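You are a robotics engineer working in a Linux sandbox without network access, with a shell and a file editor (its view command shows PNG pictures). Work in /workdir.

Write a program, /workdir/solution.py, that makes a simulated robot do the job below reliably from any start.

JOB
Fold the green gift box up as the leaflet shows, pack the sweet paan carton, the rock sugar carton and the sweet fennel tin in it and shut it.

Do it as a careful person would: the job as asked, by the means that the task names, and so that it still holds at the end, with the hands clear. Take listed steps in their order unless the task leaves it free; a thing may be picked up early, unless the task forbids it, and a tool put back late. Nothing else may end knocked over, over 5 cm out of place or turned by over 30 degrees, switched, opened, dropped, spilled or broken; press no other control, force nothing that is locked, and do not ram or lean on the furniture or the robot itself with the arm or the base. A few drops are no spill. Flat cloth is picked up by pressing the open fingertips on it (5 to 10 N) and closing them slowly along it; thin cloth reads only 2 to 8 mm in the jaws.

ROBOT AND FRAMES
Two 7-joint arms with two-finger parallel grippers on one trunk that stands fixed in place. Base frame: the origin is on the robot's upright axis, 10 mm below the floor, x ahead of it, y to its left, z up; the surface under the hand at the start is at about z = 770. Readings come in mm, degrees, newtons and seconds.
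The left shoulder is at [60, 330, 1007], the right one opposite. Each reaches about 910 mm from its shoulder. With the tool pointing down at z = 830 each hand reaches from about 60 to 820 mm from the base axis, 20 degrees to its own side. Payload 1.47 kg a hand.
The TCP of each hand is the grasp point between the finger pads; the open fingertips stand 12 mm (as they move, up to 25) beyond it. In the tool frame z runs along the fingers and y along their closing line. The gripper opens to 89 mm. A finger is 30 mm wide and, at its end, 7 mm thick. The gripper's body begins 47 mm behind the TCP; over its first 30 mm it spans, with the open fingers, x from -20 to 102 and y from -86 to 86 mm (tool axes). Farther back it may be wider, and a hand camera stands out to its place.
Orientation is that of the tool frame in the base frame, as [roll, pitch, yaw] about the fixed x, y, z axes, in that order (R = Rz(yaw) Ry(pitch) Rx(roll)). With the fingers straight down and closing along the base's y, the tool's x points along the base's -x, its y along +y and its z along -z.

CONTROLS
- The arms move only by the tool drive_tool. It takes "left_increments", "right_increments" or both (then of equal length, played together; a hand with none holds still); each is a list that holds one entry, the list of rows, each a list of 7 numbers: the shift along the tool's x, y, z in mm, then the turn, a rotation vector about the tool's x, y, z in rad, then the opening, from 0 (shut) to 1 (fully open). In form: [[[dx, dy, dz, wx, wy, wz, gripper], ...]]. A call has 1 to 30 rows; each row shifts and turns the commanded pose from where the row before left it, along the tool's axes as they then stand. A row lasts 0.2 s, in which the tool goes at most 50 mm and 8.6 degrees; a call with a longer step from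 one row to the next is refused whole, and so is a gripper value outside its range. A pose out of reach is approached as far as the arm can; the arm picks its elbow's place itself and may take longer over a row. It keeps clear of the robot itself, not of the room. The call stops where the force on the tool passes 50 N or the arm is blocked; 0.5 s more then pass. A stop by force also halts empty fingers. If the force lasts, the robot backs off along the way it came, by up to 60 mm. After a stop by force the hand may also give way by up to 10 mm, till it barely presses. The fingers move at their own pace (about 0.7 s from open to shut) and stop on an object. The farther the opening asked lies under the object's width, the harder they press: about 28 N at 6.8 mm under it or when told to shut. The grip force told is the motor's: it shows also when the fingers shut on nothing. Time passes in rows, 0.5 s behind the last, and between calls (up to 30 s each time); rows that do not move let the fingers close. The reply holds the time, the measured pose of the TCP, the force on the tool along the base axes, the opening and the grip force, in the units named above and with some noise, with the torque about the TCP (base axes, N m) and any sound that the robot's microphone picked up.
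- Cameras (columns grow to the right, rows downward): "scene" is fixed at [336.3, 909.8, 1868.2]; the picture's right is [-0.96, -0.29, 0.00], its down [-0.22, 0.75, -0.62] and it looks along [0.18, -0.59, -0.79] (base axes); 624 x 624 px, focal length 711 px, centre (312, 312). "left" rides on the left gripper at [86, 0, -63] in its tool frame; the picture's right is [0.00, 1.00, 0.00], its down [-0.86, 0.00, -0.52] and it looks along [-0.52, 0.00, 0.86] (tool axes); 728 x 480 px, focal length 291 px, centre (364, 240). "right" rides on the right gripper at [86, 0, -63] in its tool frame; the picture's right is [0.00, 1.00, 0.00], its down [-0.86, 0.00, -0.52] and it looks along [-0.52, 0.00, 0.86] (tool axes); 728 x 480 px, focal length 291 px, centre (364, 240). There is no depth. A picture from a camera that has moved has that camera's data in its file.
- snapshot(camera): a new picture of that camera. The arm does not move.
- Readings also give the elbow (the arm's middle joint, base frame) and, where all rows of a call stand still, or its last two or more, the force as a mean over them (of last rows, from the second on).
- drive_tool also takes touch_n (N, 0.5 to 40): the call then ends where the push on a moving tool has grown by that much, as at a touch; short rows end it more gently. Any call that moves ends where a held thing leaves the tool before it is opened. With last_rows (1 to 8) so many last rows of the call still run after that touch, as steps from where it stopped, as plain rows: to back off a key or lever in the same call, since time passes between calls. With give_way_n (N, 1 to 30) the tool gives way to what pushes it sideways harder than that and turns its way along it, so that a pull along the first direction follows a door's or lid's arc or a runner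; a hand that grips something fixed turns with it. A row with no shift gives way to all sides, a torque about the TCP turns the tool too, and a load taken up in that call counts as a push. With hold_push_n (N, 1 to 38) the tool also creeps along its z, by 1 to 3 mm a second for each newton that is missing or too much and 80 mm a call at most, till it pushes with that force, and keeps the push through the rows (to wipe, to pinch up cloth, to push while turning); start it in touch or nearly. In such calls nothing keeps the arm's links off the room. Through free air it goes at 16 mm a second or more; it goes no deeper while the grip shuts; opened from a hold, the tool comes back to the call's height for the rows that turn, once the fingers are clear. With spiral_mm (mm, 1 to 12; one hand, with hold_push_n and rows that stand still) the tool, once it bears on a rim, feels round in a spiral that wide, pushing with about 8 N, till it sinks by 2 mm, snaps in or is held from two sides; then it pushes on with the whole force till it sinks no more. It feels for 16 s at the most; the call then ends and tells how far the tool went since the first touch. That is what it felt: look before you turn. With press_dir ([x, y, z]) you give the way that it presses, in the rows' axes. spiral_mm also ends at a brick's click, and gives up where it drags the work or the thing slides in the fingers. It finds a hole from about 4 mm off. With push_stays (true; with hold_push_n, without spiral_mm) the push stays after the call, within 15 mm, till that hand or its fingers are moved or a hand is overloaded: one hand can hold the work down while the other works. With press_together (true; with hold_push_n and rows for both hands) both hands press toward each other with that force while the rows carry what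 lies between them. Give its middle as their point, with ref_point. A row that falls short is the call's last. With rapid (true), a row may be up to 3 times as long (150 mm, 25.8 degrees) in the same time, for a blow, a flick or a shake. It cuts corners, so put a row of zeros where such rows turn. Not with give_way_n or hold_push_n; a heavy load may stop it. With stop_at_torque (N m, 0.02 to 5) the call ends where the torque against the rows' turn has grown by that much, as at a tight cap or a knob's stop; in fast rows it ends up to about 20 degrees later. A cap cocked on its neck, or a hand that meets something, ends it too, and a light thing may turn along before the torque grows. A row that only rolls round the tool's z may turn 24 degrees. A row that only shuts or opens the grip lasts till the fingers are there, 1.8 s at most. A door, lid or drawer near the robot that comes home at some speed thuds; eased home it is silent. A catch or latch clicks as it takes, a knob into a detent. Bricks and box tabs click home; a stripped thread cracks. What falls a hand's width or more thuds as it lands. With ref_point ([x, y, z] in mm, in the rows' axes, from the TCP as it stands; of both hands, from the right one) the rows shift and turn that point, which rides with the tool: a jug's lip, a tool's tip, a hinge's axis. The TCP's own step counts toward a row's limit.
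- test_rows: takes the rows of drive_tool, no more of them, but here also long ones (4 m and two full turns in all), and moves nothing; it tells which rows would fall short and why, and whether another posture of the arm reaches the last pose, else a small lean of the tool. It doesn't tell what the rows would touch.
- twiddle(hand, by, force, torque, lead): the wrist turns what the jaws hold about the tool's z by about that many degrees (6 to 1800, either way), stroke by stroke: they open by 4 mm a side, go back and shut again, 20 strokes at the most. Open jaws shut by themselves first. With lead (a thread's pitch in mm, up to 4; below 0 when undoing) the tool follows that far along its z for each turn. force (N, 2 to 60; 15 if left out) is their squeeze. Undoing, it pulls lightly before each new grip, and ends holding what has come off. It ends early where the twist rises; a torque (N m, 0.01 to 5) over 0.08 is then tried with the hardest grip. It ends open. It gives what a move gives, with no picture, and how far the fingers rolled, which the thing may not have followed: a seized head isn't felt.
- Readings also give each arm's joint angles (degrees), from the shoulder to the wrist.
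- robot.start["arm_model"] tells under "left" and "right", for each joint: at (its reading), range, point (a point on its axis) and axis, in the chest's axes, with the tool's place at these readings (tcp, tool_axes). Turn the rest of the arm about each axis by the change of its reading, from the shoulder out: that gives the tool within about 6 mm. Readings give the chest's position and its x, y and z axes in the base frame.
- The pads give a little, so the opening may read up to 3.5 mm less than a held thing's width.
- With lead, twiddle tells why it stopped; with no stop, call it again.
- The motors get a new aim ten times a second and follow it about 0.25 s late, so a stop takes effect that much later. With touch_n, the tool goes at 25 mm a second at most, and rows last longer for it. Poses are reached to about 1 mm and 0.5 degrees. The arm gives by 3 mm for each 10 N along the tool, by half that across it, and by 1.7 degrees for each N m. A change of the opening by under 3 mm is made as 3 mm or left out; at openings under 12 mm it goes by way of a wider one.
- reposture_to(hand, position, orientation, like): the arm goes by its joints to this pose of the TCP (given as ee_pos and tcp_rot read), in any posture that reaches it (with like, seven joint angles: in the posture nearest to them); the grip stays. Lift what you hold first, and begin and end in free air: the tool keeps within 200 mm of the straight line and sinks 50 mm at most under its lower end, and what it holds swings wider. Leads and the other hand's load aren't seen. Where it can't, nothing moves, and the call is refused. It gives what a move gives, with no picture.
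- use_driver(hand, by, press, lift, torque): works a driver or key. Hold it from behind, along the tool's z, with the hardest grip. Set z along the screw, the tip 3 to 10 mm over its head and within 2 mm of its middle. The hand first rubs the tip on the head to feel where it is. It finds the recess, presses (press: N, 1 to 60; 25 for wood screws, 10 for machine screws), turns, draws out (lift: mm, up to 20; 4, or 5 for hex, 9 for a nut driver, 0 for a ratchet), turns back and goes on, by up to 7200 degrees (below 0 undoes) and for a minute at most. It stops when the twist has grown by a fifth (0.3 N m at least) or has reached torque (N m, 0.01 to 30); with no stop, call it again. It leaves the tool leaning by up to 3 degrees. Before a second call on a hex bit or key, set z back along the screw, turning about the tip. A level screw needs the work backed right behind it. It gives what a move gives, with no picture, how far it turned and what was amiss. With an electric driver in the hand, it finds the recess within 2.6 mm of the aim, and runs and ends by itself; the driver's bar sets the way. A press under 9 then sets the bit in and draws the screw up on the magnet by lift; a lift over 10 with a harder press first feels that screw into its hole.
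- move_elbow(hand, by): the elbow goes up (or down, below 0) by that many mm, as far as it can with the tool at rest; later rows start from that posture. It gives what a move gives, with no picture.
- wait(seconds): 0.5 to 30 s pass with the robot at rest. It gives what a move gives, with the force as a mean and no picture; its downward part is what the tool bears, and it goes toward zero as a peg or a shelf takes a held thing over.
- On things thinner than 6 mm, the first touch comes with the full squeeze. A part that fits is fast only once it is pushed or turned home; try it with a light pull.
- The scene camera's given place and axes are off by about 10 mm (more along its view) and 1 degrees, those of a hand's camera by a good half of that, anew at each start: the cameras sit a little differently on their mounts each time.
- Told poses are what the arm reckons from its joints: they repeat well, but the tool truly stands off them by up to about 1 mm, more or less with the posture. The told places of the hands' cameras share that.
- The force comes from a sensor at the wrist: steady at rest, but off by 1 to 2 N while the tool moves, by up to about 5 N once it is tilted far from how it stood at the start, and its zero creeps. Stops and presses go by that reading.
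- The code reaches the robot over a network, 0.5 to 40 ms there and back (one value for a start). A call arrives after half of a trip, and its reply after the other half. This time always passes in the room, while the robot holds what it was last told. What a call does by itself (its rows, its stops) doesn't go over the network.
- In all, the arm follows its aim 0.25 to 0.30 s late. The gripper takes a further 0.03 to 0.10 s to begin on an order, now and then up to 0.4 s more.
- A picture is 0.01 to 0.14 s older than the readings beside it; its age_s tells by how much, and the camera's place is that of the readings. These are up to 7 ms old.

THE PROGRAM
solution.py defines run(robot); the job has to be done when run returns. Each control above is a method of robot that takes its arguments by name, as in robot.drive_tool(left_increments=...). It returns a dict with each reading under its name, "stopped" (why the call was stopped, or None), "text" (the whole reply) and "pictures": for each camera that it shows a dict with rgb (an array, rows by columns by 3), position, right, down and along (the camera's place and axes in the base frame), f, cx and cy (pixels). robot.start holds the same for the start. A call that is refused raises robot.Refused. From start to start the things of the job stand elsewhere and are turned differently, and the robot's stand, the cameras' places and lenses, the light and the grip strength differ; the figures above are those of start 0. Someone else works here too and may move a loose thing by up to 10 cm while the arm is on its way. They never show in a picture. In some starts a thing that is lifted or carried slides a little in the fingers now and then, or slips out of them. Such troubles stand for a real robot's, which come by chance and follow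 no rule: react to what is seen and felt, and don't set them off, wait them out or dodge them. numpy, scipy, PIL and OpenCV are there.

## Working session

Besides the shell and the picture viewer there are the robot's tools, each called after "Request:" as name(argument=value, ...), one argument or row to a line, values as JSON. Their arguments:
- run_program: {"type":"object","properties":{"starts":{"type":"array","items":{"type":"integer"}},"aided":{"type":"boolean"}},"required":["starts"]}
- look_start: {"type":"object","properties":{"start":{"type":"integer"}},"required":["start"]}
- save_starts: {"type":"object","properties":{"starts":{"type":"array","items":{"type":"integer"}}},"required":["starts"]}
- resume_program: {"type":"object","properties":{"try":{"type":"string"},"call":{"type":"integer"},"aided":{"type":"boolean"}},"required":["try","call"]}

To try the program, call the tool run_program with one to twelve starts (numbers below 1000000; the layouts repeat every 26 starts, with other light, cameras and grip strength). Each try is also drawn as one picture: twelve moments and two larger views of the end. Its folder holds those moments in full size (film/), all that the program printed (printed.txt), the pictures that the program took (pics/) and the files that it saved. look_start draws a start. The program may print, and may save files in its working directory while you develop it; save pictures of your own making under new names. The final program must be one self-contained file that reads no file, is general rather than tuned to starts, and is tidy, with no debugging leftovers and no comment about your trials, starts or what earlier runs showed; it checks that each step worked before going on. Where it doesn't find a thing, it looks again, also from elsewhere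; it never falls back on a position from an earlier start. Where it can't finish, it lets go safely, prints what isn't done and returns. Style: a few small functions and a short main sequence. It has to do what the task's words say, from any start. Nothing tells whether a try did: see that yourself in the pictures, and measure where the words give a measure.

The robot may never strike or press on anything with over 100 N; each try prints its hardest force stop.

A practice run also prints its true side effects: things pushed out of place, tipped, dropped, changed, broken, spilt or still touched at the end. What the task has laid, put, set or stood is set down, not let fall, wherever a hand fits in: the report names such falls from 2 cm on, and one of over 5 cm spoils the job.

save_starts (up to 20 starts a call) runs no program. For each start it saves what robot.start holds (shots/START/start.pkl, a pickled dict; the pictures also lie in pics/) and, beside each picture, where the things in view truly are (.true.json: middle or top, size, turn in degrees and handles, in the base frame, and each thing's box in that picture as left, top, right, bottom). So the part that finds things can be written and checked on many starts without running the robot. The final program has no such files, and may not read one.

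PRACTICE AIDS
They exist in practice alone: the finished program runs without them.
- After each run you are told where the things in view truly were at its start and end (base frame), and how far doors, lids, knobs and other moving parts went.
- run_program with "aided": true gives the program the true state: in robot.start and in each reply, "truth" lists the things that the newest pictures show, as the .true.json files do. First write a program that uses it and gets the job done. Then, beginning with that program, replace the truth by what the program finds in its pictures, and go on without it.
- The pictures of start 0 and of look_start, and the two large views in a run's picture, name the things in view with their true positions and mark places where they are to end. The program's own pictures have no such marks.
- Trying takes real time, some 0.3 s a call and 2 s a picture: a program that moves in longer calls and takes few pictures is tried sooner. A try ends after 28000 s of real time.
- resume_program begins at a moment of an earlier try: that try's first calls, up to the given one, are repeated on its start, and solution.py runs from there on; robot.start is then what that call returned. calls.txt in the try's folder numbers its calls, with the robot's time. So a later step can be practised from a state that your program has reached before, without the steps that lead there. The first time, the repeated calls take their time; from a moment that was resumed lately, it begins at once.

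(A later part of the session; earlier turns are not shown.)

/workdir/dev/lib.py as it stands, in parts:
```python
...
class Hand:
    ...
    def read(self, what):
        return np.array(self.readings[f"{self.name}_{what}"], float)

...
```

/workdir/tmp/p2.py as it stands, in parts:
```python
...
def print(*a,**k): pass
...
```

```bash
cd /workdir; cat > tmp/ends.py <<'E'
"""packed + shut views for every start of a run"""
import sys, glob, numpy as np, cv2
tiles=[]
for d in sorted(glob.glob(f'runs/{int(sys.argv[1]):03d}_*')):
    L=sorted(glob.glob(d+'/pics/*_left.png')); R=sorted(glob.glob(d+'/pics/*_right.png'))
    a=cv2.imread(R[-2])[20:300,60:400]; b=cv2.imread(R[-1])[20:300,60:400]
    t=np.hstack([a,b]); t=cv2.resize(t,None,fx=.7,fy=.7,interpolation=cv2.INTER_AREA)
    cv2.putText(t,d.split('start')[1],(3,16),0,0.6,(0,255,255),2); tiles.append(t)
    print(d,len(L),len(R),open(d+'/printed.txt').read().strip().replace('\n',' / '))
while len(tiles)%3: tiles.append(tiles[0]*0)
cv2.imwrite('tmp/bm.png',np.vstack([np.hstack(tiles[i:i+3]) for i in range(0,len(tiles),3)]))
E
python3 tmp/ends.py 62
```

```text
runs/062_start108 23 27 The gift box is folded, packed and shut.
runs/062_start111 22 26 The gift box is folded, packed and shut.
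runs/062_start112 22 26 The gift box is folded, packed and shut.
runs/062_start116 24 28 The gift box is folded, packed and shut.
runs/062_start119 26 32 The gift box is folded, packed and shut.
runs/062_start120 23 27 The gift box is folded, packed and shut.
runs/062_start123 22 26 The gift box is folded, packed and shut.
runs/062_start127 27 25 The gift box is folded, packed and shut.
runs/062_start130 22 26 The gift box is folded, packed and shut.
runs/062_start131 24 28 The gift box is folded, packed and shut.
```

View /workdir/tmp/bm.png

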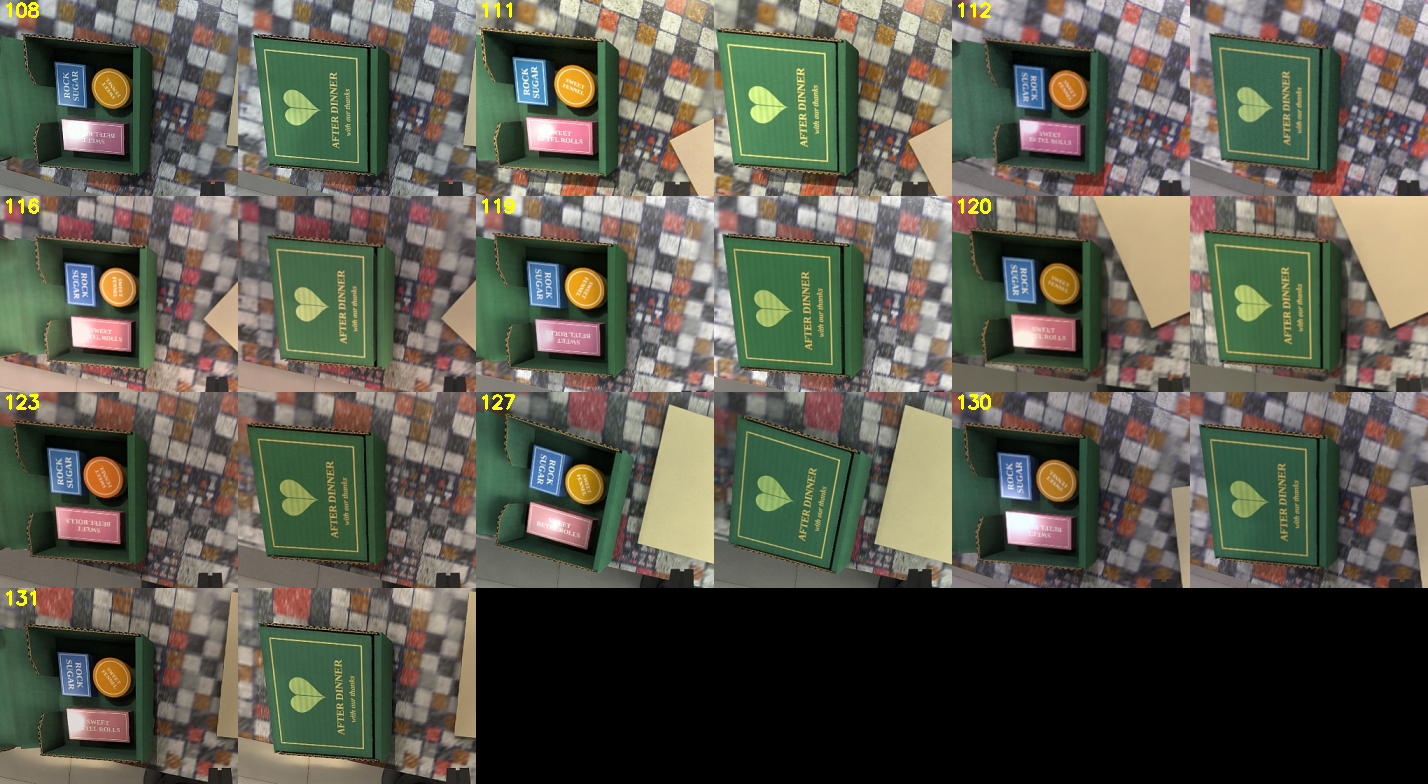

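```bash
cd /workdir; python3 - <<'E'
for a,b in zip(open('tmp/p1_old.txt'),open('tmp/p1_new.txt')):
    d=[(x.strip(),y.strip()) for x,y in zip(a.split('|'),b.split('|')) if x!=y]
    if d: print(a[:2],d)
E
./mk final; diff keep/062/solution.py solution.py; mkdir -p keep/063; cp solution.py dev/{lib,eye,bench,job,main}.py keep/063/
```

```text
 9 [('504,176,45', '504,184,45')]
11 [('544,212,15', '528,232,15')]
12 [('508,220,45', '532,216,45')]
13 [('524,288,-68', '480,292,-68'), ('448,232,115', '436,228,115'), ('516,184,15', '504,196,15')]
16 [('476,176,15', '476,188,15'), ('444,160,10  [660, 591, 564]', '440,180,10  [660, 591, 564]')]
18 [('536,252,56', '532,264,56')]
23 [('516,276,15 R6', '516,284,15 R12')]
562c562
<         rim = [self.board.point(x, y)[:2] for x in range(-100, 101, 50) for y in range(-80, 81, 40)]
---
>         rim = self.board.along(self.board.outline)[:, :2]
578a579,590
>     def way(self, spot, by):
>         """Places and turns that take the box well round the board to a spot, turning it by so much."""
>         box, goal = self.box, vec(spot.x, spot.y, self.box.state["z"])
>         margin = min(20, self.clearance(goal, spot.yaw, spot.room) - 1)
>         for t in np.linspace(0, 1, 13):
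>             centre, yaw = box.centre + t * (goal - box.centre), box.yaw + t * by
>             while min(self.clearance(centre, yaw + sway, spot.room) for sway in (-by / 12, 0, by / 12)) < margin:
>                 centre[1] += 2
>             yield centre, yaw
>         if self.clearance(goal, yaw, spot.room) > margin:
>             yield goal, yaw
> 
749c761
<         left.shift(1.1 * by, stride=6)
---
>         left.go(*[left.aim.moved(1.1 * (centre - box.centre)) for centre, _ in bench.way(spot, 0)], stride=6)
775,782c787,789
<     """Leads the held box round the board to a spot, turning it by so much; tells whether it got there."""
<     box, left, path = bench.box, bench.left, []
<     for t in np.linspace(0, 1, 13)[1:]:
<         centre, yaw = box.centre + t * (vec(spot.x, spot.y, box.state["z"]) - box.centre), box.yaw + t * by
<         while bench.clearance(centre, yaw, spot.room) < 10:
<             centre[1] += 4
<         path.append(hold(centre, yaw))
<     arrived = left.go(*path, stride=15, swing=4.5)
---
>     """Leads the held box to a spot, turning it by so much; tells whether it got there."""
>     box, left = bench.box, bench.left
>     arrived = left.go(*[hold(centre, yaw) for centre, yaw in bench.way(spot, by)], stride=15, swing=4.5)
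984c991
<                   [(90, -175, 290), (115, 135, 250)])
---
>                   [(90, -175, 295), (115, 135, 250)])
```

Request:
run_program(
  starts=[157,158,159,161,167,169,170,172,176,179],
)

```text
start 157: the program ran to its end; ended at 695 s after 364 calls; force stops 0; side effects: none; picture: runs/063_start157/film.png
truly, at the start (base frame, mm): green gift box middle [549.0, 304.0, 763.0], turned -68.0 degrees; sweet paan carton middle [632.0, -114.0, 780.0], turned 171.0 degrees; green gift box inside top [550.0, 305.0, 764.0], turned -68.0 degrees; rock sugar carton middle [659.0, -35.0, 779.0], turned 171.0 degrees; sweet fennel tin middle [551.0, -28.0, 779.0], turned 171.0 degrees; green gift box inner wall middle [408.0, 248.0, 763.0], turned to -0.0 degrees (shut 90.0, open 0.0); green gift box wall top middle [433.0, 258.0, 763.0], turned to -0.0 degrees (shut 90.0, open 0.0); green gift box front wall middle [459.0, 269.0, 763.0], turned to -0.0 degrees (shut 90.0, open 0.0); green gift box left front ear middle [419.0, 366.0, 763.0], turned to -0.0 degrees (shut 90.0, open 0.0); green gift box right front ear middle [498.0, 170.0, 763.0], turned to -0.0 degrees (shut 90.0, open 0.0); sweets board middle [603.0, -68.0, 765.0], turned 171.0 degrees; green gift box left side middle [509.0, 403.0, 763.0], turned to -0.0 degrees (shut 90.0, open 0.0); green gift box right side middle [588.0, 206.0, 763.0], turned to -0.0 degrees (shut 90.0, open 0.0); green gift box back wall middle [638.0, 340.0, 763.0], turned to -0.0 degrees (shut 90.0, open 0.0); green gift box left back ear middle [598.0, 439.0, 763.0], turned to 0.0 degrees (shut 90.0, open 0.0); green gift box right back ear middle [677.0, 242.0, 763.0], turned to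 0.0 degrees (shut 90.0, open 0.0)
truly, at the end (base frame, mm): green gift box inside top [491.0, 136.0, 764.0], turned 10.0 degrees; green gift box wall top middle [503.0, 67.0, 812.0], turned to 92.6 degrees (shut 90.0, open 0.0); green gift box front wall middle [504.0, 63.0, 787.0], turned to 89.4 degrees (shut 90.0, open 0.0); green gift box lid flap middle [502.0, 75.0, 791.0], turned to 86.9 degrees (shut 90.0, open 0.0); green gift box inner wall middle [502.0, 70.0, 787.0], turned to 86.5 degrees (shut 90.0, open 0.0); green gift box back wall middle [478.0, 206.0, 787.0], turned to 87.4 degrees (shut 90.0, open 0.0); green gift box right front ear middle [555.0, 76.0, 787.0], turned to 89.6 degrees (shut 90.0, open 0.0); green gift box lid middle [490.0, 141.0, 812.0], turned to 92.7 degrees (shut 90.0, open 0.0); sweets board middle [603.0, -68.0, 765.0], turned 171.0 degrees; green gift box left lid wing middle [414.0, 125.0, 793.0], turned to 90.3 degrees (shut 90.0, open 0.0); green gift box left side middle [411.0, 120.0, 787.0], turned to 89.7 degrees (shut 90.0, open 0.0); green gift box right lid wing middle [567.0, 152.0, 793.0], turned to 87.9 degrees (shut 90.0, open 0.0); green gift box right side middle [571.0, 148.0, 787.0], turned to 89.7 degrees (shut 90.0, open 0.0); steel cup of fennel seeds middle [852.0, -42.0, 781.0], turned -88.0 degrees
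truly, parts that move: green gift box inner wall turns from 90 (shut) to 0 (open) degrees: -0 at the start, -0 to 121.4 on the way, 86.5 at the end; green gift box wall top turns from 90 (shut) to 0 (open) degrees: -0 at the start, -0 to 94.1 on the way, 92.6 at the end; green gift box front wall turns from 90 (shut) to 0 (open) degrees: -0 at the start, -0 to 90.6 on the way, 89.4 at the end; green gift box left front ear turns from 90 (shut) to 0 (open) degrees: -0 at the start, -41.4 to 169.9 on the way, 89.6 at the end; green gift box right front ear turns from 90 (shut) to 0 (open) degrees: -0 at the start, -35.2 to 168.8 on the way, 89.6 at the end; green gift box left side turns from 90 (shut) to 0 (open) degrees: -0 at the start, -0 to 150.1 on the way, 89.7 at the end; green gift box right side turns from 90 (shut) to 0 (open) degrees: -0 at the start, -0 to 148.5 on the way, 89.7 at the end; green gift box back wall turns from 90 (shut) to 0 (open) degrees: -0 at the start, -0.4 to 90.5 on the way, 87.4 at the end
The gift box is folded, packed and shut.

start 158: the program ran to its end; ended at 716 s after 366 calls; force stops 0; side effects: none; picture: runs/063_start158/film.png
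truly, at the start (base frame, mm): green gift box middle [552.0, 244.0, 764.0], turned -177.0 degrees; sweet paan carton middle [480.0, -248.0, 781.0], turned 130.0 degrees; green gift box inside top [552.0, 242.0, 766.0], turned -177.0 degrees; rock sugar carton middle [552.0, -207.0, 781.0], turned 130.0 degrees; sweet fennel tin middle [475.0, -131.0, 781.0], turned 130.0 degrees; green gift box right back ear middle [451.0, 143.0, 764.0], turned to 0.0 degrees (shut 90.0, open 0.0); green gift box right side middle [446.0, 239.0, 764.0], turned to -0.0 degrees (shut 90.0, open 0.0); sweets board middle [488.0, -195.0, 767.0], turned 130.0 degrees; green gift box back wall middle [557.0, 148.0, 764.0], turned to -0.0 degrees (shut 90.0, open 0.0); green gift box right lid wing middle [466.0, 49.0, 764.0], turned to 0.0 degrees (shut 90.0, open 0.0); green gift box lid flap middle [565.0, -29.0, 764.0], turned to 0.0 degrees (shut 90.0, open 0.0); green gift box right front ear middle [442.0, 336.0, 764.0], turned to -0.0 degrees (shut 90.0, open 0.0); green gift box lid middle [561.0, 57.0, 764.0], turned to 0.0 degrees (shut 90.0, open 0.0); green gift box front wall middle [548.0, 340.0, 764.0], turned to -0.0 degrees (shut 90.0, open 0.0); green gift box wall top middle [546.0, 368.0, 764.0], turned to -0.0 degrees (shut 90.0, open 0.0); green gift box left back ear middle [662.0, 153.0, 764.0], turned to 0.0 degrees (shut 90.0, open 0.0)
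truly, at the end (base frame, mm): green gift box middle [475.0, 147.0, 764.0], turned 10.0 degrees; green gift box inside top [475.0, 148.0, 766.0], turned 10.0 degrees; green gift box wall top middle [487.0, 79.0, 813.0], turned to 92.3 degrees (shut 90.0, open 0.0); green gift box front wall middle [488.0, 76.0, 789.0], turned to 89.4 degrees (shut 90.0, open 0.0); green gift box lid flap middle [486.0, 87.0, 792.0], turned to 86.3 degrees (shut 90.0, open 0.0); green gift box inner wall middle [487.0, 83.0, 789.0], turned to 86.9 degrees (shut 90.0, open 0.0); green gift box back wall middle [463.0, 218.0, 789.0], turned to 87.4 degrees (shut 90.0, open 0.0); green gift box right front ear middle [539.0, 89.0, 789.0], turned to 89.6 degrees (shut 90.0, open 0.0); green gift box lid middle [474.0, 154.0, 812.0], turned to 93.3 degrees (shut 90.0, open 0.0); green gift box left lid wing middle [398.0, 137.0, 794.0], turned to 88.8 degrees (shut 90.0, open 0.0); green gift box left side middle [395.0, 132.0, 789.0], turned to 89.5 degrees (shut 90.0, open 0.0); sweets board middle [488.0, -195.0, 767.0], turned 130.0 degrees; green gift box right lid wing middle [551.0, 165.0, 794.0], turned to 88.5 degrees (shut 90.0, open 0.0); green gift box right side middle [556.0, 161.0, 789.0], turned to 89.7 degrees (shut 90.0, open 0.0); fresh betel leaf middle [724.0, 553.0, 767.0], its own corners [[701.0, 496.0, 767.0], [758.0, 502.0, 767.0], [728.0, 618.0, 767.0], [724.0, 618.0, 767.0]], 100% lying open; steel cup of fennel seeds middle [787.0, -152.0, 783.0], turned -90.0 degrees
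truly, parts that move: green gift box right back ear turns from 90 (shut) to 0 (open) degrees: 0 at the start, -28 to 171.6 on the way, 89.4 at the end; green gift box right side turns from 90 (shut) to 0 (open) degrees: -0 at the start, -0 to 146.9 on the way, 89.7 at the end; green gift box back wall turns from 90 (shut) to 0 (open) degrees: -0 at the start, -0.7 to 90.5 on the way, 87.4 at the end; green gift box right lid wing turns from 90 (shut) to 0 (open) degrees: 0 at the start, 0 to 160.1 on the way, 88.5 at the end; green gift box lid flap turns from 90 (shut) to 0 (open) degrees: 0 at the start, 0 to 103.9 on the way, 86.3 at the end; green gift box right front ear turns from 90 (shut) to 0 (open) degrees: -0 at the start, -28.1 to 170.7 on the way, 89.6 at the end; green gift box lid turns from 90 (shut) to 0 (open) degrees: 0 at the start, -0.4 to 93.3 on the way, 93.3 at the end; green gift box front wall turns from 90 (shut) to 0 (open) degrees: -0 at the start, -0 to 90.6 on the way, 89.4 at the end
The gift box is folded, packed and shut.

start 159: the program ran to its end; ended at 668 s after 350 calls; force stops 0; side effects: none; picture: runs/063_start159/film.png
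truly, at the start (base frame, mm): green gift box middle [472.0, 152.0, 763.0], turned -113.0 degrees; sweet paan carton middle [534.0, -188.0, 780.0], turned 88.0 degrees; green gift box inside top [474.0, 151.0, 765.0], turned -113.0 degrees; rock sugar carton middle [616.0, -207.0, 780.0], turned 88.0 degrees; sweet fennel tin middle [610.0, -98.0, 780.0], turned 88.0 degrees; green gift box front wall middle [384.0, 190.0, 763.0], turned to -0.0 degrees (shut 90.0, open 0.0); green gift box wall top middle [358.0, 201.0, 763.0], turned to -0.0 degrees (shut 90.0, open 0.0); green gift box inner wall middle [333.0, 212.0, 763.0], turned to -0.0 degrees (shut 90.0, open 0.0); green gift box left front ear middle [425.0, 288.0, 763.0], turned to -0.0 degrees (shut 90.0, open 0.0); green gift box left side middle [514.0, 249.0, 763.0], turned to -0.0 degrees (shut 90.0, open 0.0); green gift box right front ear middle [341.0, 93.0, 763.0], turned to -0.0 degrees (shut 90.0, open 0.0); green gift box right side middle [430.0, 54.0, 763.0], turned to -0.0 degrees (shut 90.0, open 0.0); green gift box back wall middle [560.0, 114.0, 763.0], turned to -0.0 degrees (shut 90.0, open 0.0); green gift box left back ear middle [602.0, 211.0, 763.0], turned to 0.0 degrees (shut 90.0, open 0.0); sweets board middle [576.0, -155.0, 766.0], turned 88.0 degrees; green gift box right back ear middle [518.0, 17.0, 763.0], turned to 0.0 degrees (shut 90.0, open 0.0)
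truly, at the end (base frame, mm): green gift box inside top [478.0, 145.0, 765.0], turned 10.0 degrees; green gift box wall top middle [491.0, 76.0, 812.0], turned to 93.3 degrees (shut 90.0, open 0.0); green gift box front wall middle [491.0, 73.0, 788.0], turned to 89.4 degrees (shut 90.0, open 0.0); green gift box lid flap middle [489.0, 84.0, 792.0], turned to 86.7 degrees (shut 90.0, open 0.0); green gift box inner wall middle [490.0, 80.0, 788.0], turned to 85.9 degrees (shut 90.0, open 0.0); green gift box back wall middle [466.0, 215.0, 788.0], turned to 87.4 degrees (shut 90.0, open 0.0); green gift box right front ear middle [542.0, 85.0, 788.0], turned to 89.6 degrees (shut 90.0, open 0.0); green gift box lid middle [477.0, 151.0, 812.0], turned to 92.9 degrees (shut 90.0, open 0.0); green gift box left lid wing middle [402.0, 134.0, 793.0], turned to 90.7 degrees (shut 90.0, open 0.0); green gift box left side middle [398.0, 129.0, 788.0], turned to 89.8 degrees (shut 90.0, open 0.0); sweets board middle [576.0, -155.0, 766.0], turned 88.0 degrees; green gift box right lid wing middle [554.0, 161.0, 793.0], turned to 88.1 degrees (shut 90.0, open 0.0); green gift box right side middle [559.0, 158.0, 788.0], turned to 89.9 degrees (shut 90.0, open 0.0); steel cup of fennel seeds middle [769.0, -144.0, 782.0], turned -90.0 degrees; fresh betel leaf middle [715.0, 561.0, 766.0], its own corners [[691.0, 504.0, 766.0], [749.0, 510.0, 766.0], [719.0, 626.0, 766.0], [716.0, 626.0, 766.0]], 100% lying open; fresh betel leaf middle [791.0, 522.0, 767.0], its own corners [[753.0, 561.0, 767.0], [739.0, 512.0, 767.0], [796.0, 495.0, 767.0], [810.0, 543.0, 766.0]], 100% lying open
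truly, parts that move: green gift box front wall turns from 90 (shut) to 0 (open) degrees: -0 at the start, -0 to 90.6 on the way, 89.4 at the end; green gift box wall top turns from 90 (shut) to 0 (open) degrees: -0 at the start, -0 to 95.1 on the way, 93.3 at the end; green gift box inner wall turns from 90 (shut) to 0 (open) degrees: -0 at the start, -0 to 121.9 on the way, 85.9 at the end; green gift box left front ear turns from 90 (shut) to 0 (open) degrees: -0 at the start, -28.9 to 168.4 on the way, 89.6 at the end; green gift box left side turns from 90 (shut) to 0 (open) degrees: -0 at the start, -0 to 147.1 on the way, 89.8 at the end; green gift box right front ear turns from 90 (shut) to 0 (open) degrees: -0 at the start, -32.9 to 168.7 on the way, 89.6 at the end; green gift box right side turns from 90 (shut) to 0 (open) degrees: -0 at the start, -0 to 148 on the way, 89.9 at the end; green gift box back wall turns from 90 (shut) to 0 (open) degrees: -0 at the start, -0.7 to 90.5 on the way, 87.4 at the end
The gift box is folded, packed and shut.

start 161: the program ran to its end; ended at 688 s after 360 calls; force stops 0; side effects: none; picture: runs/063_start161/film.png
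truly, at the start (base frame, mm): green gift box middle [562.0, 253.0, 771.0], turned -53.0 degrees; sweet paan carton middle [672.0, -150.0, 788.0], turned -128.0 degrees; green gift box inside top [563.0, 254.0, 772.0], turned -53.0 degrees; rock sugar carton middle [617.0, -88.0, 787.0], turned -128.0 degrees; sweet fennel tin middle [557.0, -178.0, 787.0], turned -128.0 degrees; green gift box left front ear middle [420.0, 278.0, 771.0], turned to -0.0 degrees (shut 90.0, open 0.0); green gift box front wall middle [485.0, 195.0, 771.0], turned to -0.0 degrees (shut 90.0, open 0.0); green gift box wall top middle [463.0, 178.0, 771.0], turned to -0.0 degrees (shut 90.0, open 0.0); green gift box left side middle [497.0, 337.0, 771.0], turned to -0.0 degrees (shut 90.0, open 0.0); green gift box inner wall middle [441.0, 161.0, 771.0], turned to 0.0 degrees (shut 90.0, open 0.0); green gift box right front ear middle [548.0, 110.0, 771.0], turned to -0.0 degrees (shut 90.0, open 0.0); green gift box right side middle [626.0, 168.0, 771.0], turned to -0.0 degrees (shut 90.0, open 0.0); green gift box left back ear middle [574.0, 395.0, 771.0], turned to 0.0 degrees (shut 90.0, open 0.0); green gift box back wall middle [638.0, 311.0, 771.0], turned to -0.0 degrees (shut 90.0, open 0.0); green gift box right back ear middle [702.0, 226.0, 771.0], turned to 0.0 degrees (shut 90.0, open 0.0); green gift box lid middle [711.0, 366.0, 771.0], turned to 0.0 degrees (shut 90.0, open 0.0)
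truly, at the end (base frame, mm): green gift box middle [492.0, 135.0, 771.0], turned 10.0 degrees; green gift box inside top [492.0, 136.0, 772.0], turned 10.0 degrees; green gift box wall top middle [504.0, 67.0, 820.0], turned to 90.0 degrees (shut 90.0, open 0.0); green gift box front wall middle [505.0, 64.0, 795.0], turned to 89.4 degrees (shut 90.0, open 0.0); green gift box inner wall middle [504.0, 71.0, 796.0], turned to 89.2 degrees (shut 90.0, open 0.0); green gift box lid flap middle [503.0, 75.0, 797.0], turned to 87.6 degrees (shut 90.0, open 0.0); green gift box back wall middle [480.0, 206.0, 795.0], turned to 88.8 degrees (shut 90.0, open 0.0); green gift box right front ear middle [556.0, 76.0, 795.0], turned to 89.6 degrees (shut 90.0, open 0.0); green gift box lid middle [491.0, 140.0, 818.0], turned to 92.3 degrees (shut 90.0, open 0.0); green gift box left lid wing middle [416.0, 124.0, 800.0], turned to 89.1 degrees (shut 90.0, open 0.0); green gift box left side middle [412.0, 120.0, 795.0], turned to 89.3 degrees (shut 90.0, open 0.0); green gift box right lid wing middle [568.0, 151.0, 800.0], turned to 89.0 degrees (shut 90.0, open 0.0); sweets board middle [619.0, -153.0, 773.0], turned -128.0 degrees; green gift box right side middle [573.0, 149.0, 795.0], turned to 89.6 degrees (shut 90.0, open 0.0); steel cup of fennel seeds middle [820.0, -160.0, 789.0], turned -96.0 degrees
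truly, parts that move: green gift box left front ear turns from 90 (shut) to 0 (open) degrees: -0 at the start, -52.2 to 168.6 on the way, 89.6 at the end; green gift box front wall turns from 90 (shut) to 0 (open) degrees: -0 at the start, -0 to 90.6 on the way, 89.4 at the end; green gift box wall top turns from 90 (shut) to 0 (open) degrees: -0 at the start, -0 to 91.5 on the way, 90 at the end; green gift box left side turns from 90 (shut) to 0 (open) degrees: -0 at the start, -0 to 152.9 on the way, 89.3 at the end; green gift box inner wall turns from 90 (shut) to 0 (open) degrees: 0 at the start, 0 to 122 on the way, 89.2 at the end; green gift box right front ear turns from 90 (shut) to 0 (open) degrees: -0 at the start, -29.3 to 167.9 on the way, 89.6 at the end; green gift box right side turns from 90 (shut) to 0 (open) degrees: -0 at the start, -0 to 147.2 on the way, 89.6 at the end; green gift box left back ear turns from 90 (shut) to 0 (open) degrees: 0 at the start, -52.2 to 172 on the way, 89.5 at the end
The gift box is folded, packed and shut.

start 167: the program ran to its end; ended at 676 s after 348 calls; force stops 0; side effects: none; picture: runs/063_start167/film.png
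truly, at the start (base frame, mm): green gift box middle [595.0, 251.0, 765.0], turned -128.0 degrees; sweet paan carton middle [500.0, 21.0, 782.0], turned -116.0 degrees; green gift box inside top [597.0, 250.0, 766.0], turned -128.0 degrees; rock sugar carton middle [433.0, 71.0, 781.0], turned -116.0 degrees; sweet fennel tin middle [394.0, -31.0, 781.0], turned -116.0 degrees; sweets board middle [449.0, 7.0, 767.0], turned -116.0 degrees; green gift box right front ear middle [453.0, 227.0, 765.0], turned to -0.0 degrees (shut 90.0, open 0.0); green gift box inner wall middle [475.0, 344.0, 765.0], turned to 0.0 degrees (shut 90.0, open 0.0); green gift box wall top middle [497.0, 327.0, 765.0], turned to -0.0 degrees (shut 90.0, open 0.0); green gift box front wall middle [519.0, 310.0, 765.0], turned to -0.0 degrees (shut 90.0, open 0.0); green gift box right side middle [530.0, 167.0, 765.0], turned to -0.0 degrees (shut 90.0, open 0.0); green gift box left front ear middle [583.0, 394.0, 765.0], turned to -0.0 degrees (shut 90.0, open 0.0); green gift box right back ear middle [606.0, 108.0, 765.0], turned to 0.0 degrees (shut 90.0, open 0.0); green gift box left side middle [660.0, 335.0, 765.0], turned to -0.0 degrees (shut 90.0, open 0.0)
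truly, at the end (base frame, mm): green gift box middle [402.0, 234.0, 765.0], turned 0.0 degrees; green gift box inside top [402.0, 235.0, 766.0], turned 0.0 degrees; green gift box wall top middle [402.0, 165.0, 814.0], turned to 88.8 degrees (shut 90.0, open 0.0); green gift box front wall middle [402.0, 162.0, 789.0], turned to 89.4 degrees (shut 90.0, open 0.0); green gift box lid flap middle [402.0, 174.0, 795.0], turned to 87.4 degrees (shut 90.0, open 0.0); green gift box inner wall middle [402.0, 169.0, 790.0], turned to 90.4 degrees (shut 90.0, open 0.0); sweets board middle [449.0, 7.0, 767.0], turned -116.0 degrees; green gift box right front ear middle [454.0, 166.0, 789.0], turned to 89.6 degrees (shut 90.0, open 0.0); green gift box back wall middle [402.0, 306.0, 789.0], turned to 87.4 degrees (shut 90.0, open 0.0); green gift box right back ear middle [456.0, 302.0, 789.0], turned to 89.4 degrees (shut 90.0, open 0.0); green gift box lid middle [402.0, 241.0, 814.0], turned to 92.2 degrees (shut 90.0, open 0.0); green gift box left back ear middle [347.0, 302.0, 790.0], turned to 89.4 degrees (shut 90.0, open 0.0); green gift box left lid wing middle [325.0, 237.0, 796.0], turned to 89.2 degrees (shut 90.0, open 0.0); green gift box left side middle [320.0, 233.0, 789.0], turned to 89.4 degrees (shut 90.0, open 0.0); green gift box right lid wing middle [479.0, 238.0, 796.0], turned to 90.0 degrees (shut 90.0, open 0.0); green gift box right side middle [483.0, 234.0, 789.0], turned to 89.8 degrees (shut 90.0, open 0.0)
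truly, parts that move: green gift box right front ear turns from 90 (shut) to 0 (open) degrees: -0 at the start, -39.1 to 168.4 on the way, 89.6 at the end; green gift box inner wall turns from 90 (shut) to 0 (open) degrees: 0 at the start, 0 to 121.6 on the way, 90.4 at the end; green gift box wall top turns from 90 (shut) to 0 (open) degrees: -0 at the start, -0 to 92 on the way, 88.8 at the end; green gift box front wall turns from 90 (shut) to 0 (open) degrees: -0 at the start, -0 to 90.6 on the way, 89.4 at the end; green gift box right side turns from 90 (shut) to 0 (open) degrees: -0 at the start, -0 to 149.5 on the way, 89.8 at the end; green gift box left front ear turns from 90 (shut) to 0 (open) degrees: -0 at the start, -27.9 to 167.9 on the way, 89.6 at the end; green gift box right back ear turns from 90 (shut) to 0 (open) degrees: 0 at the start, -39 to 167 on the way, 89.4 at the end; green gift box left side turns from 90 (shut) to 0 (open) degrees: -0 at the start, -0 to 146.7 on the way, 89.4 at the end
The gift box is folded, packed and shut.

start 169: the program ran to its end; ended at 667 s after 356 calls; force stops 0; side effects: none; picture: runs/063_start169/film.png
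truly, at the start (base frame, mm): green gift box middle [560.0, 256.0, 771.0], turned -68.0 degrees; sweet paan carton middle [412.0, -57.0, 788.0], turned 81.0 degrees; green gift box inside top [562.0, 256.0, 772.0], turned -68.0 degrees; rock sugar carton middle [490.0, -85.0, 787.0], turned 81.0 degrees; sweet fennel tin middle [497.0, 24.0, 787.0], turned 81.0 degrees; green gift box left front ear middle [430.0, 317.0, 771.0], turned to -0.0 degrees (shut 90.0, open 0.0); green gift box wall top middle [445.0, 209.0, 771.0], turned to -0.0 degrees (shut 90.0, open 0.0); green gift box front wall middle [471.0, 219.0, 771.0], turned to -0.0 degrees (shut 90.0, open 0.0); green gift box inner wall middle [420.0, 198.0, 771.0], turned to 0.0 degrees (shut 90.0, open 0.0); green gift box left side middle [520.0, 354.0, 771.0], turned to -0.0 degrees (shut 90.0, open 0.0); green gift box right front ear middle [510.0, 121.0, 771.0], turned to -0.0 degrees (shut 90.0, open 0.0); green gift box left back ear middle [609.0, 390.0, 771.0], turned to 0.0 degrees (shut 90.0, open 0.0); green gift box right side middle [600.0, 157.0, 771.0], turned to -0.0 degrees (shut 90.0, open 0.0); green gift box back wall middle [649.0, 292.0, 771.0], turned to -0.0 degrees (shut 90.0, open 0.0); sweets board middle [457.0, -29.0, 773.0], turned 81.0 degrees; green gift box right back ear middle [689.0, 194.0, 771.0], turned to 0.0 degrees (shut 90.0, open 0.0)
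truly, at the end (base frame, mm): green gift box inside top [426.0, 190.0, 772.0], turned 10.0 degrees; green gift box wall top middle [438.0, 121.0, 820.0], turned to 93.2 degrees (shut 90.0, open 0.0); green gift box front wall middle [439.0, 118.0, 795.0], turned to 89.4 degrees (shut 90.0, open 0.0); sweets board middle [457.0, -29.0, 773.0], turned 81.0 degrees; green gift box inner wall middle [437.0, 125.0, 795.0], turned to 86.0 degrees (shut 90.0, open 0.0); green gift box lid flap middle [437.0, 130.0, 796.0], turned to 85.7 degrees (shut 90.0, open 0.0); green gift box back wall middle [413.0, 260.0, 795.0], turned to 87.5 degrees (shut 90.0, open 0.0); green gift box right front ear middle [490.0, 131.0, 795.0], turned to 89.6 degrees (shut 90.0, open 0.0); green gift box lid middle [425.0, 196.0, 818.0], turned to 94.0 degrees (shut 90.0, open 0.0); green gift box left lid wing middle [349.0, 179.0, 799.0], turned to 89.8 degrees (shut 90.0, open 0.0); green gift box left side middle [345.0, 174.0, 795.0], turned to 89.6 degrees (shut 90.0, open 0.0); green gift box right lid wing middle [501.0, 207.0, 799.0], turned to 89.1 degrees (shut 90.0, open 0.0); green gift box right side middle [506.0, 204.0, 795.0], turned to 89.8 degrees (shut 90.0, open 0.0); steel cup of fennel seeds middle [762.0, -14.0, 789.0], turned -86.0 degrees; fresh betel leaf middle [651.0, 684.0, 774.0], its own corners [[631.0, 626.0, 773.0], [688.0, 637.0, 774.0], [649.0, 750.0, 773.0], [646.0, 749.0, 774.0]], 100% lying open
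truly, parts that move: green gift box left front ear turns from 90 (shut) to 0 (open) degrees: -0 at the start, -35.7 to 169.3 on the way, 89.6 at the end; green gift box wall top turns from 90 (shut) to 0 (open) degrees: -0 at the start, -0 to 93.4 on the way, 93.2 at the end; green gift box front wall turns from 90 (shut) to 0 (open) degrees: -0 at the start, -0 to 90.5 on the way, 89.4 at the end; green gift box inner wall turns from 90 (shut) to 0 (open) degrees: 0 at the start, 0 to 109.4 on the way, 86 at the end; green gift box left side turns from 90 (shut) to 0 (open) degrees: -0 at the start, -0 to 148.7 on the way, 89.6 at the end; green gift box right front ear turns from 90 (shut) to 0 (open) degrees: -0 at the start, -30 to 169.8 on the way, 89.6 at the end; green gift box left back ear turns from 90 (shut) to 0 (open) degrees: 0 at the start, -35.6 to 171.9 on the way, 89.6 at the end; green gift box right side turns from 90 (shut) to 0 (open) degrees: -0 at the start, -0 to 147.3 on the way, 89.8 at the end
The gift box is folded, packed and shut.

start 170: the program ran to its end; ended at 683 s after 357 calls; force stops 0; side effects: none; picture: runs/063_start170/film.png
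truly, at the start (base frame, mm): green gift box middle [669.0, 254.0, 769.0], turned 50.0 degrees; sweet paan carton middle [572.0, -111.0, 786.0], turned 62.0 degrees; green gift box inside top [668.0, 255.0, 771.0], turned 50.0 degrees; rock sugar carton middle [638.0, -163.0, 786.0], turned 62.0 degrees; sweet fennel tin middle [680.0, -63.0, 786.0], turned 62.0 degrees; sweets board middle [624.0, -99.0, 772.0], turned 62.0 degrees; green gift box left lid wing middle [462.0, 304.0, 769.0], turned to 0.0 degrees (shut 90.0, open 0.0); green gift box left back ear middle [528.0, 235.0, 769.0], turned to 0.0 degrees (shut 90.0, open 0.0); green gift box left side middle [601.0, 173.0, 769.0], turned to -0.0 degrees (shut 90.0, open 0.0); green gift box lid middle [526.0, 375.0, 769.0], turned to 0.0 degrees (shut 90.0, open 0.0); green gift box back wall middle [596.0, 316.0, 769.0], turned to -0.0 degrees (shut 90.0, open 0.0); green gift box lid flap middle [461.0, 431.0, 769.0], turned to 0.0 degrees (shut 90.0, open 0.0)
truly, at the end (base frame, mm): green gift box middle [501.0, 125.0, 769.0], turned 10.0 degrees; green gift box inside top [501.0, 127.0, 771.0], turned 10.0 degrees; green gift box wall top middle [513.0, 58.0, 818.0], turned to 93.9 degrees (shut 90.0, open 0.0); green gift box front wall middle [514.0, 54.0, 794.0], turned to 89.4 degrees (shut 90.0, open 0.0); green gift box lid flap middle [512.0, 66.0, 798.0], turned to 86.8 degrees (shut 90.0, open 0.0); green gift box inner wall middle [512.0, 61.0, 794.0], turned to 85.3 degrees (shut 90.0, open 0.0); green gift box back wall middle [488.0, 197.0, 794.0], turned to 87.4 degrees (shut 90.0, open 0.0); green gift box right front ear middle [564.0, 67.0, 794.0], turned to 89.6 degrees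 (shut 90.0, open 0.0); green gift box lid middle [500.0, 132.0, 818.0], turned to 92.8 degrees (shut 90.0, open 0.0); green gift box left lid wing middle [424.0, 116.0, 800.0], turned to 90.1 degrees (shut 90.0, open 0.0); sweets board middle [624.0, -99.0, 772.0], turned 62.0 degrees; green gift box left side middle [421.0, 111.0, 794.0], turned to 89.7 degrees (shut 90.0, open 0.0); green gift box right lid wing middle [576.0, 143.0, 800.0], turned to 89.9 degrees (shut 90.0, open 0.0); green gift box right side middle [581.0, 140.0, 794.0], turned to 89.7 degrees (shut 90.0, open 0.0); steel cup of fennel seeds middle [869.0, -75.0, 788.0], turned -86.0 degrees
truly, parts that move: green gift box left lid wing turns from 90 (shut) to 0 (open) degrees: 0 at the start, 0 to 162.2 on the way, 90.1 at the end; green gift box left back ear turns from 90 (shut) to 0 (open) degrees: 0 at the start, -34.2 to 170 on the way, 89.4 at the end; green gift box left side turns from 90 (shut) to 0 (open) degrees: -0 at the start, -0 to 148.3 on the way, 89.7 at the end; green gift box lid turns from 90 (shut) to 0 (open) degrees: 0 at the start, -0.6 to 92.8 on the way, 92.8 at the end; green gift box back wall turns from 90 (shut) to 0 (open) degrees: -0 at the start, -0.7 to 90.5 on the way, 87.4 at the end; green gift box lid flap turns from 90 (shut) to 0 (open) degrees: 0 at the start, 0 to 106.2 on the way, 86.8 at the end; green gift box right back ear turns from 90 (shut) to 0 (open) degrees: 0 at the start, -27.9 to 166.5 on the way, 89.4 at the end; green gift box right lid wing turns from 90 (shut) to 0 (open) degrees: 0 at the start, 0 to 162.4 on the way, 89.9 at the end
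The gift box is folded, packed and shut.

start 172: the program ran to its end; ended at 666 s after 345 calls; force stops 0; side effects: none; picture: runs/063_start172/film.png
truly, at the start (base frame, mm): green gift box middle [549.0, 304.0, 754.0], turned -102.0 degrees; sweet paan carton middle [628.0, -7.0, 771.0], turned -141.0 degrees; green gift box inside top [551.0, 304.0, 755.0], turned -102.0 degrees; rock sugar carton middle [589.0, 66.0, 770.0], turned -141.0 degrees; sweet fennel tin middle [511.0, -9.0, 770.0], turned -141.0 degrees; green gift box wall top middle [428.0, 330.0, 754.0], turned to -0.0 degrees (shut 90.0, open 0.0); green gift box front wall middle [455.0, 325.0, 754.0], turned to -0.0 degrees (shut 90.0, open 0.0); green gift box inner wall middle [401.0, 336.0, 754.0], turned to 0.0 degrees (shut 90.0, open 0.0); green gift box right front ear middle [431.0, 221.0, 754.0], turned to -0.0 degrees (shut 90.0, open 0.0); green gift box left front ear middle [476.0, 428.0, 754.0], turned to -0.0 degrees (shut 90.0, open 0.0); green gift box right side middle [527.0, 200.0, 754.0], turned to -0.0 degrees (shut 90.0, open 0.0); green gift box left side middle [572.0, 408.0, 754.0], turned to -0.0 degrees (shut 90.0, open 0.0); green gift box back wall middle [643.0, 284.0, 754.0], turned to -0.0 degrees (shut 90.0, open 0.0); green gift box right back ear middle [620.0, 180.0, 754.0], turned to 0.0 degrees (shut 90.0, open 0.0); green gift box left back ear middle [665.0, 387.0, 754.0], turned to 0.0 degrees (shut 90.0, open 0.0); sweets board middle [576.0, 2.0, 756.0], turned -141.0 degrees
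truly, at the end (base frame, mm): green gift box inside top [439.0, 179.0, 755.0], turned 10.0 degrees; green gift box wall top middle [451.0, 110.0, 803.0], turned to 90.0 degrees (shut 90.0, open 0.0); green gift box front wall middle [452.0, 107.0, 778.0], turned to 89.4 degrees (shut 90.0, open 0.0); green gift box lid flap middle [450.0, 118.0, 781.0], turned to 86.5 degrees (shut 90.0, open 0.0); green gift box inner wall middle [451.0, 114.0, 778.0], turned to 89.2 degrees (shut 90.0, open 0.0); green gift box back wall middle [427.0, 249.0, 778.0], turned to 87.4 degrees (shut 90.0, open 0.0); green gift box right front ear middle [503.0, 119.0, 778.0], turned to 89.6 degrees (shut 90.0, open 0.0); green gift box lid middle [438.0, 185.0, 802.0], turned to 93.1 degrees (shut 90.0, open 0.0); green gift box left lid wing middle [363.0, 168.0, 783.0], turned to 89.9 degrees (shut 90.0, open 0.0); green gift box left side middle [359.0, 163.0, 778.0], turned to 89.3 degrees (shut 90.0, open 0.0); sweets board middle [576.0, 2.0, 756.0], turned -141.0 degrees; green gift box right lid wing middle [515.0, 195.0, 783.0], turned to 88.2 degrees (shut 90.0, open 0.0); green gift box right side middle [520.0, 192.0, 778.0], turned to 89.9 degrees (shut 90.0, open 0.0); steel cup of fennel seeds middle [798.0, 52.0, 772.0], turned -84.0 degrees
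truly, parts that move: green gift box wall top turns from 90 (shut) to 0 (open) degrees: -0 at the start, -0 to 91.4 on the way, 90 at the end; green gift box front wall turns from 90 (shut) to 0 (open) degrees: -0 at the start, -0 to 90.6 on the way, 89.4 at the end; green gift box inner wall turns from 90 (shut) to 0 (open) degrees: 0 at the start, 0 to 121.9 on the way, 89.2 at the end; green gift box right front ear turns from 90 (shut) to 0 (open) degrees: -0 at the start, -39.9 to 167.5 on the way, 89.6 at the end; green gift box left front ear turns from 90 (shut) to 0 (open) degrees: -0 at the start, -27.9 to 168.4 on the way, 89.6 at the end; green gift box right side turns from 90 (shut) to 0 (open) degrees: -0 at the start, -0 to 149.7 on the way, 89.9 at the end; green gift box left side turns from 90 (shut) to 0 (open) degrees: -0 at the start, -0 to 146.8 on the way, 89.3 at the end; green gift box back wall turns from 90 (shut) to 0 (open) degrees: -0 at the start, -0.8 to 90.5 on the way, 87.4 at the end
The gift box is folded, packed and shut.

start 176: the program ran to its end; ended at 668 s after 347 calls; force stops 0; side effects: none; picture: runs/063_start176/film.png
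truly, at the start (base frame, mm): green gift box middle [594.0, 232.0, 766.0], turned -87.0 degrees; sweet paan carton middle [695.0, -54.0, 783.0], turned -159.0 degrees; green gift box inside top [596.0, 232.0, 767.0], turned -87.0 degrees; rock sugar carton middle [679.0, 28.0, 782.0], turned -159.0 degrees; sweet fennel tin middle [582.0, -21.0, 782.0], turned -159.0 degrees; green gift box inner wall middle [442.0, 223.0, 766.0], turned to 0.0 degrees (shut 90.0, open 0.0); green gift box wall top middle [470.0, 225.0, 766.0], turned to -0.0 degrees (shut 90.0, open 0.0); green gift box front wall middle [498.0, 226.0, 766.0], turned to -0.0 degrees (shut 90.0, open 0.0); green gift box left front ear middle [490.0, 332.0, 766.0], turned to -0.0 degrees (shut 90.0, open 0.0); green gift box right front ear middle [503.0, 120.0, 766.0], turned to -0.0 degrees (shut 90.0, open 0.0); sweets board middle [648.0, -29.0, 768.0], turned -159.0 degrees; green gift box left side middle [588.0, 338.0, 766.0], turned to -0.0 degrees (shut 90.0, open 0.0); green gift box right side middle [600.0, 126.0, 766.0], turned to -0.0 degrees (shut 90.0, open 0.0); green gift box back wall middle [690.0, 238.0, 766.0], turned to -0.0 degrees (shut 90.0, open 0.0); green gift box left back ear middle [683.0, 343.0, 766.0], turned to 0.0 degrees (shut 90.0, open 0.0); green gift box right back ear middle [696.0, 132.0, 766.0], turned to 0.0 degrees (shut 90.0, open 0.0)
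truly, at the end (base frame, mm): green gift box middle [489.0, 138.0, 766.0], turned 10.0 degrees; green gift box inside top [488.0, 139.0, 767.0], turned 10.0 degrees; green gift box wall top middle [501.0, 70.0, 815.0], turned to 90.8 degrees (shut 90.0, open 0.0); green gift box front wall middle [501.0, 67.0, 791.0], turned to 89.4 degrees (shut 90.0, open 0.0); green gift box inner wall middle [500.0, 74.0, 791.0], turned to 88.4 degrees (shut 90.0, open 0.0); green gift box lid flap middle [499.0, 78.0, 793.0], turned to 86.4 degrees (shut 90.0, open 0.0); green gift box back wall middle [476.0, 209.0, 791.0], turned to 87.5 degrees (shut 90.0, open 0.0); green gift box right front ear middle [552.0, 79.0, 791.0], turned to 89.6 degrees (shut 90.0, open 0.0); green gift box lid middle [488.0, 145.0, 814.0], turned to 93.3 degrees (shut 90.0, open 0.0); green gift box left lid wing middle [412.0, 129.0, 795.0], turned to 89.9 degrees (shut 90.0, open 0.0); green gift box left side middle [408.0, 124.0, 791.0], turned to 89.4 degrees (shut 90.0, open 0.0); sweets board middle [648.0, -29.0, 768.0], turned -159.0 degrees; green gift box right lid wing middle [564.0, 155.0, 795.0], turned to 89.8 degrees (shut 90.0, open 0.0); green gift box right side middle [569.0, 152.0, 791.0], turned to 89.8 degrees (shut 90.0, open 0.0); steel cup of fennel seeds middle [868.0, -47.0, 784.0], turned -85.0 degrees
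truly, parts that move: green gift box inner wall turns from 90 (shut) to 0 (open) degrees: 0 at the start, 0 to 121.8 on the way, 88.4 at the end; green gift box wall top turns from 90 (shut) to 0 (open) degrees: -0 at the start, -0 to 92.2 on the way, 90.8 at the end; green gift box front wall turns from 90 (shut) to 0 (open) degrees: -0 at the start, -0 to 90.6 on the way, 89.4 at the end; green gift box left front ear turns from 90 (shut) to 0 (open) degrees: -0 at the start, -31.3 to 167.4 on the way, 89.6 at the end; green gift box right front ear turns from 90 (shut) to 0 (open) degrees: -0 at the start, -34.5 to 167 on the way, 89.6 at the end; green gift box left side turns from 90 (shut) to 0 (open) degrees: -0 at the start, -0 to 147.7 on the way, 89.4 at the end; green gift box right side turns from 90 (shut) to 0 (open) degrees: -0 at the start, -0 to 148.4 on the way, 89.8 at the end; green gift box back wall turns from 90 (shut) to 0 (open) degrees: -0 at the start, -1.2 to 90.5 on the way, 87.5 at the end
The gift box is folded, packed and shut.

start 179: the program ran to its end; ended at 734 s after 369 calls; force stops 0; side effects: none; picture: runs/063_start179/film.png
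truly, at the start (base frame, mm): green gift box middle [618.0, 382.0, 761.0], turned 29.0 degrees; sweet paan carton middle [564.0, 48.0, 778.0], turned -180.0 degrees; green gift box inside top [617.0, 383.0, 762.0], turned 29.0 degrees; rock sugar carton middle [578.0, 130.0, 777.0], turned -180.0 degrees; sweet fennel tin middle [470.0, 119.0, 777.0], turned -180.0 degrees; sweets board middle [528.0, 88.0, 763.0], turned -180.0 degrees; green gift box left side middle [525.0, 331.0, 761.0], turned to -0.0 degrees (shut 90.0, open 0.0); green gift box left back ear middle [479.0, 415.0, 761.0], turned to 0.0 degrees (shut 90.0, open 0.0); green gift box left front ear middle [571.0, 245.0, 761.0], turned to -0.0 degrees (shut 90.0, open 0.0); green gift box left lid wing middle [443.0, 503.0, 761.0], turned to 0.0 degrees (shut 90.0, open 0.0); steel cup of fennel seeds middle [842.0, 13.0, 779.0], turned -88.0 degrees; green gift box back wall middle [572.0, 466.0, 761.0], turned to -0.0 degrees (shut 90.0, open 0.0); green gift box inner wall middle [690.0, 248.0, 761.0], turned to 0.0 degrees (shut 90.0, open 0.0); green gift box lid middle [528.0, 546.0, 761.0], turned to 0.0 degrees (shut 90.0, open 0.0); steel cup of cardamom pods middle [880.0, -71.0, 779.0], turned -88.0 degrees; green gift box front wall middle [664.0, 297.0, 761.0], turned to -0.0 degrees (shut 90.0, open 0.0)
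truly, at the end (base frame, mm): green gift box inside top [468.0, 267.0, 762.0], turned 0.0 degrees; green gift box wall top middle [468.0, 197.0, 810.0], turned to 89.5 degrees (shut 90.0, open 0.0); green gift box front wall middle [468.0, 194.0, 786.0], turned to 89.4 degrees (shut 90.0, open 0.0); green gift box inner wall middle [468.0, 201.0, 786.0], turned to 89.6 degrees (shut 90.0, open 0.0); green gift box lid flap middle [468.0, 205.0, 786.0], turned to 85.6 degrees (shut 90.0, open 0.0); sweets board middle [528.0, 88.0, 763.0], turned -180.0 degrees; green gift box right front ear middle [521.0, 197.0, 786.0], turned to 89.6 degrees (shut 90.0, open 0.0); green gift box back wall middle [468.0, 338.0, 786.0], turned to 87.6 degrees (shut 90.0, open 0.0); green gift box right back ear middle [522.0, 334.0, 786.0], turned to 89.9 degrees (shut 90.0, open 0.0); green gift box lid middle [468.0, 272.0, 808.0], turned to 94.1 degrees (shut 90.0, open 0.0); green gift box left lid wing middle [391.0, 270.0, 790.0], turned to 90.1 degrees (shut 90.0, open 0.0); green gift box left side middle [386.0, 265.0, 786.0], turned to 89.5 degrees (shut 90.0, open 0.0); green gift box right lid wing middle [545.0, 270.0, 789.0], turned to 89.6 degrees (shut 90.0, open 0.0); green gift box right side middle [550.0, 266.0, 786.0], turned to 89.7 degrees (shut 90.0, open 0.0); fresh betel leaf middle [754.0, 714.0, 764.0], its own corners [[732.0, 657.0, 764.0], [789.0, 665.0, 764.0], [754.0, 780.0, 764.0], [751.0, 779.0, 764.0]], 100% lying open; steel cup of fennel seeds middle [842.0, 13.0, 779.0], turned -88.0 degrees
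truly, parts that move: green gift box left side turns from 90 (shut) to 0 (open) degrees: -0 at the start, -0 to 146.8 on the way, 89.5 at the end; green gift box left back ear turns from 90 (shut) to 0 (open) degrees: 0 at the start, -27.9 to 170.5 on the way, 89.9 at the end; green gift box left front ear turns from 90 (shut) to 0 (open) degrees: -0 at the start, -27.9 to 168.4 on the way, 89.6 at the end; green gift box left lid wing turns from 90 (shut) to 0 (open) degrees: 0 at the start, 0 to 162.7 on the way, 90.1 at the end; green gift box back wall turns from 90 (shut) to 0 (open) degrees: -0 at the start, -1.1 to 90.6 on the way, 87.6 at the end; green gift box inner wall turns from 90 (shut) to 0 (open) degrees: 0 at the start, 0 to 122.2 on the way, 89.6 at the end; green gift box lid turns from 90 (shut) to 0 (open) degrees: 0 at the start, -0.6 to 94.1 on the way, 94.1 at the end; green gift box front wall turns from 90 (shut) to 0 (open) degrees: -0 at the start, -0.1 to 90.6 on the way, 89.4 at the end
The gift box is folded, packed and shut.
```

```bash
cd /workdir; python3 tmp/ends.py 63
```

```text
runs/063_start157 24 30 The gift box is folded, packed and shut.
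runs/063_start158 25 29 The gift box is folded, packed and shut.
runs/063_start159 23 27 The gift box is folded, packed and shut.
runs/063_start161 24 28 The gift box is folded, packed and shut.
runs/063_start167 24 26 The gift box is folded, packed and shut.
runs/063_start169 23 27 The gift box is folded, packed and shut.
runs/063_start170 23 27 The gift box is folded, packed and shut.
runs/063_start172 23 27 The gift box is folded, packed and shut.
runs/063_start176 24 26 The gift box is folded, packed and shut.
runs/063_start179 29 27 The gift box is folded, packed and shut.
```

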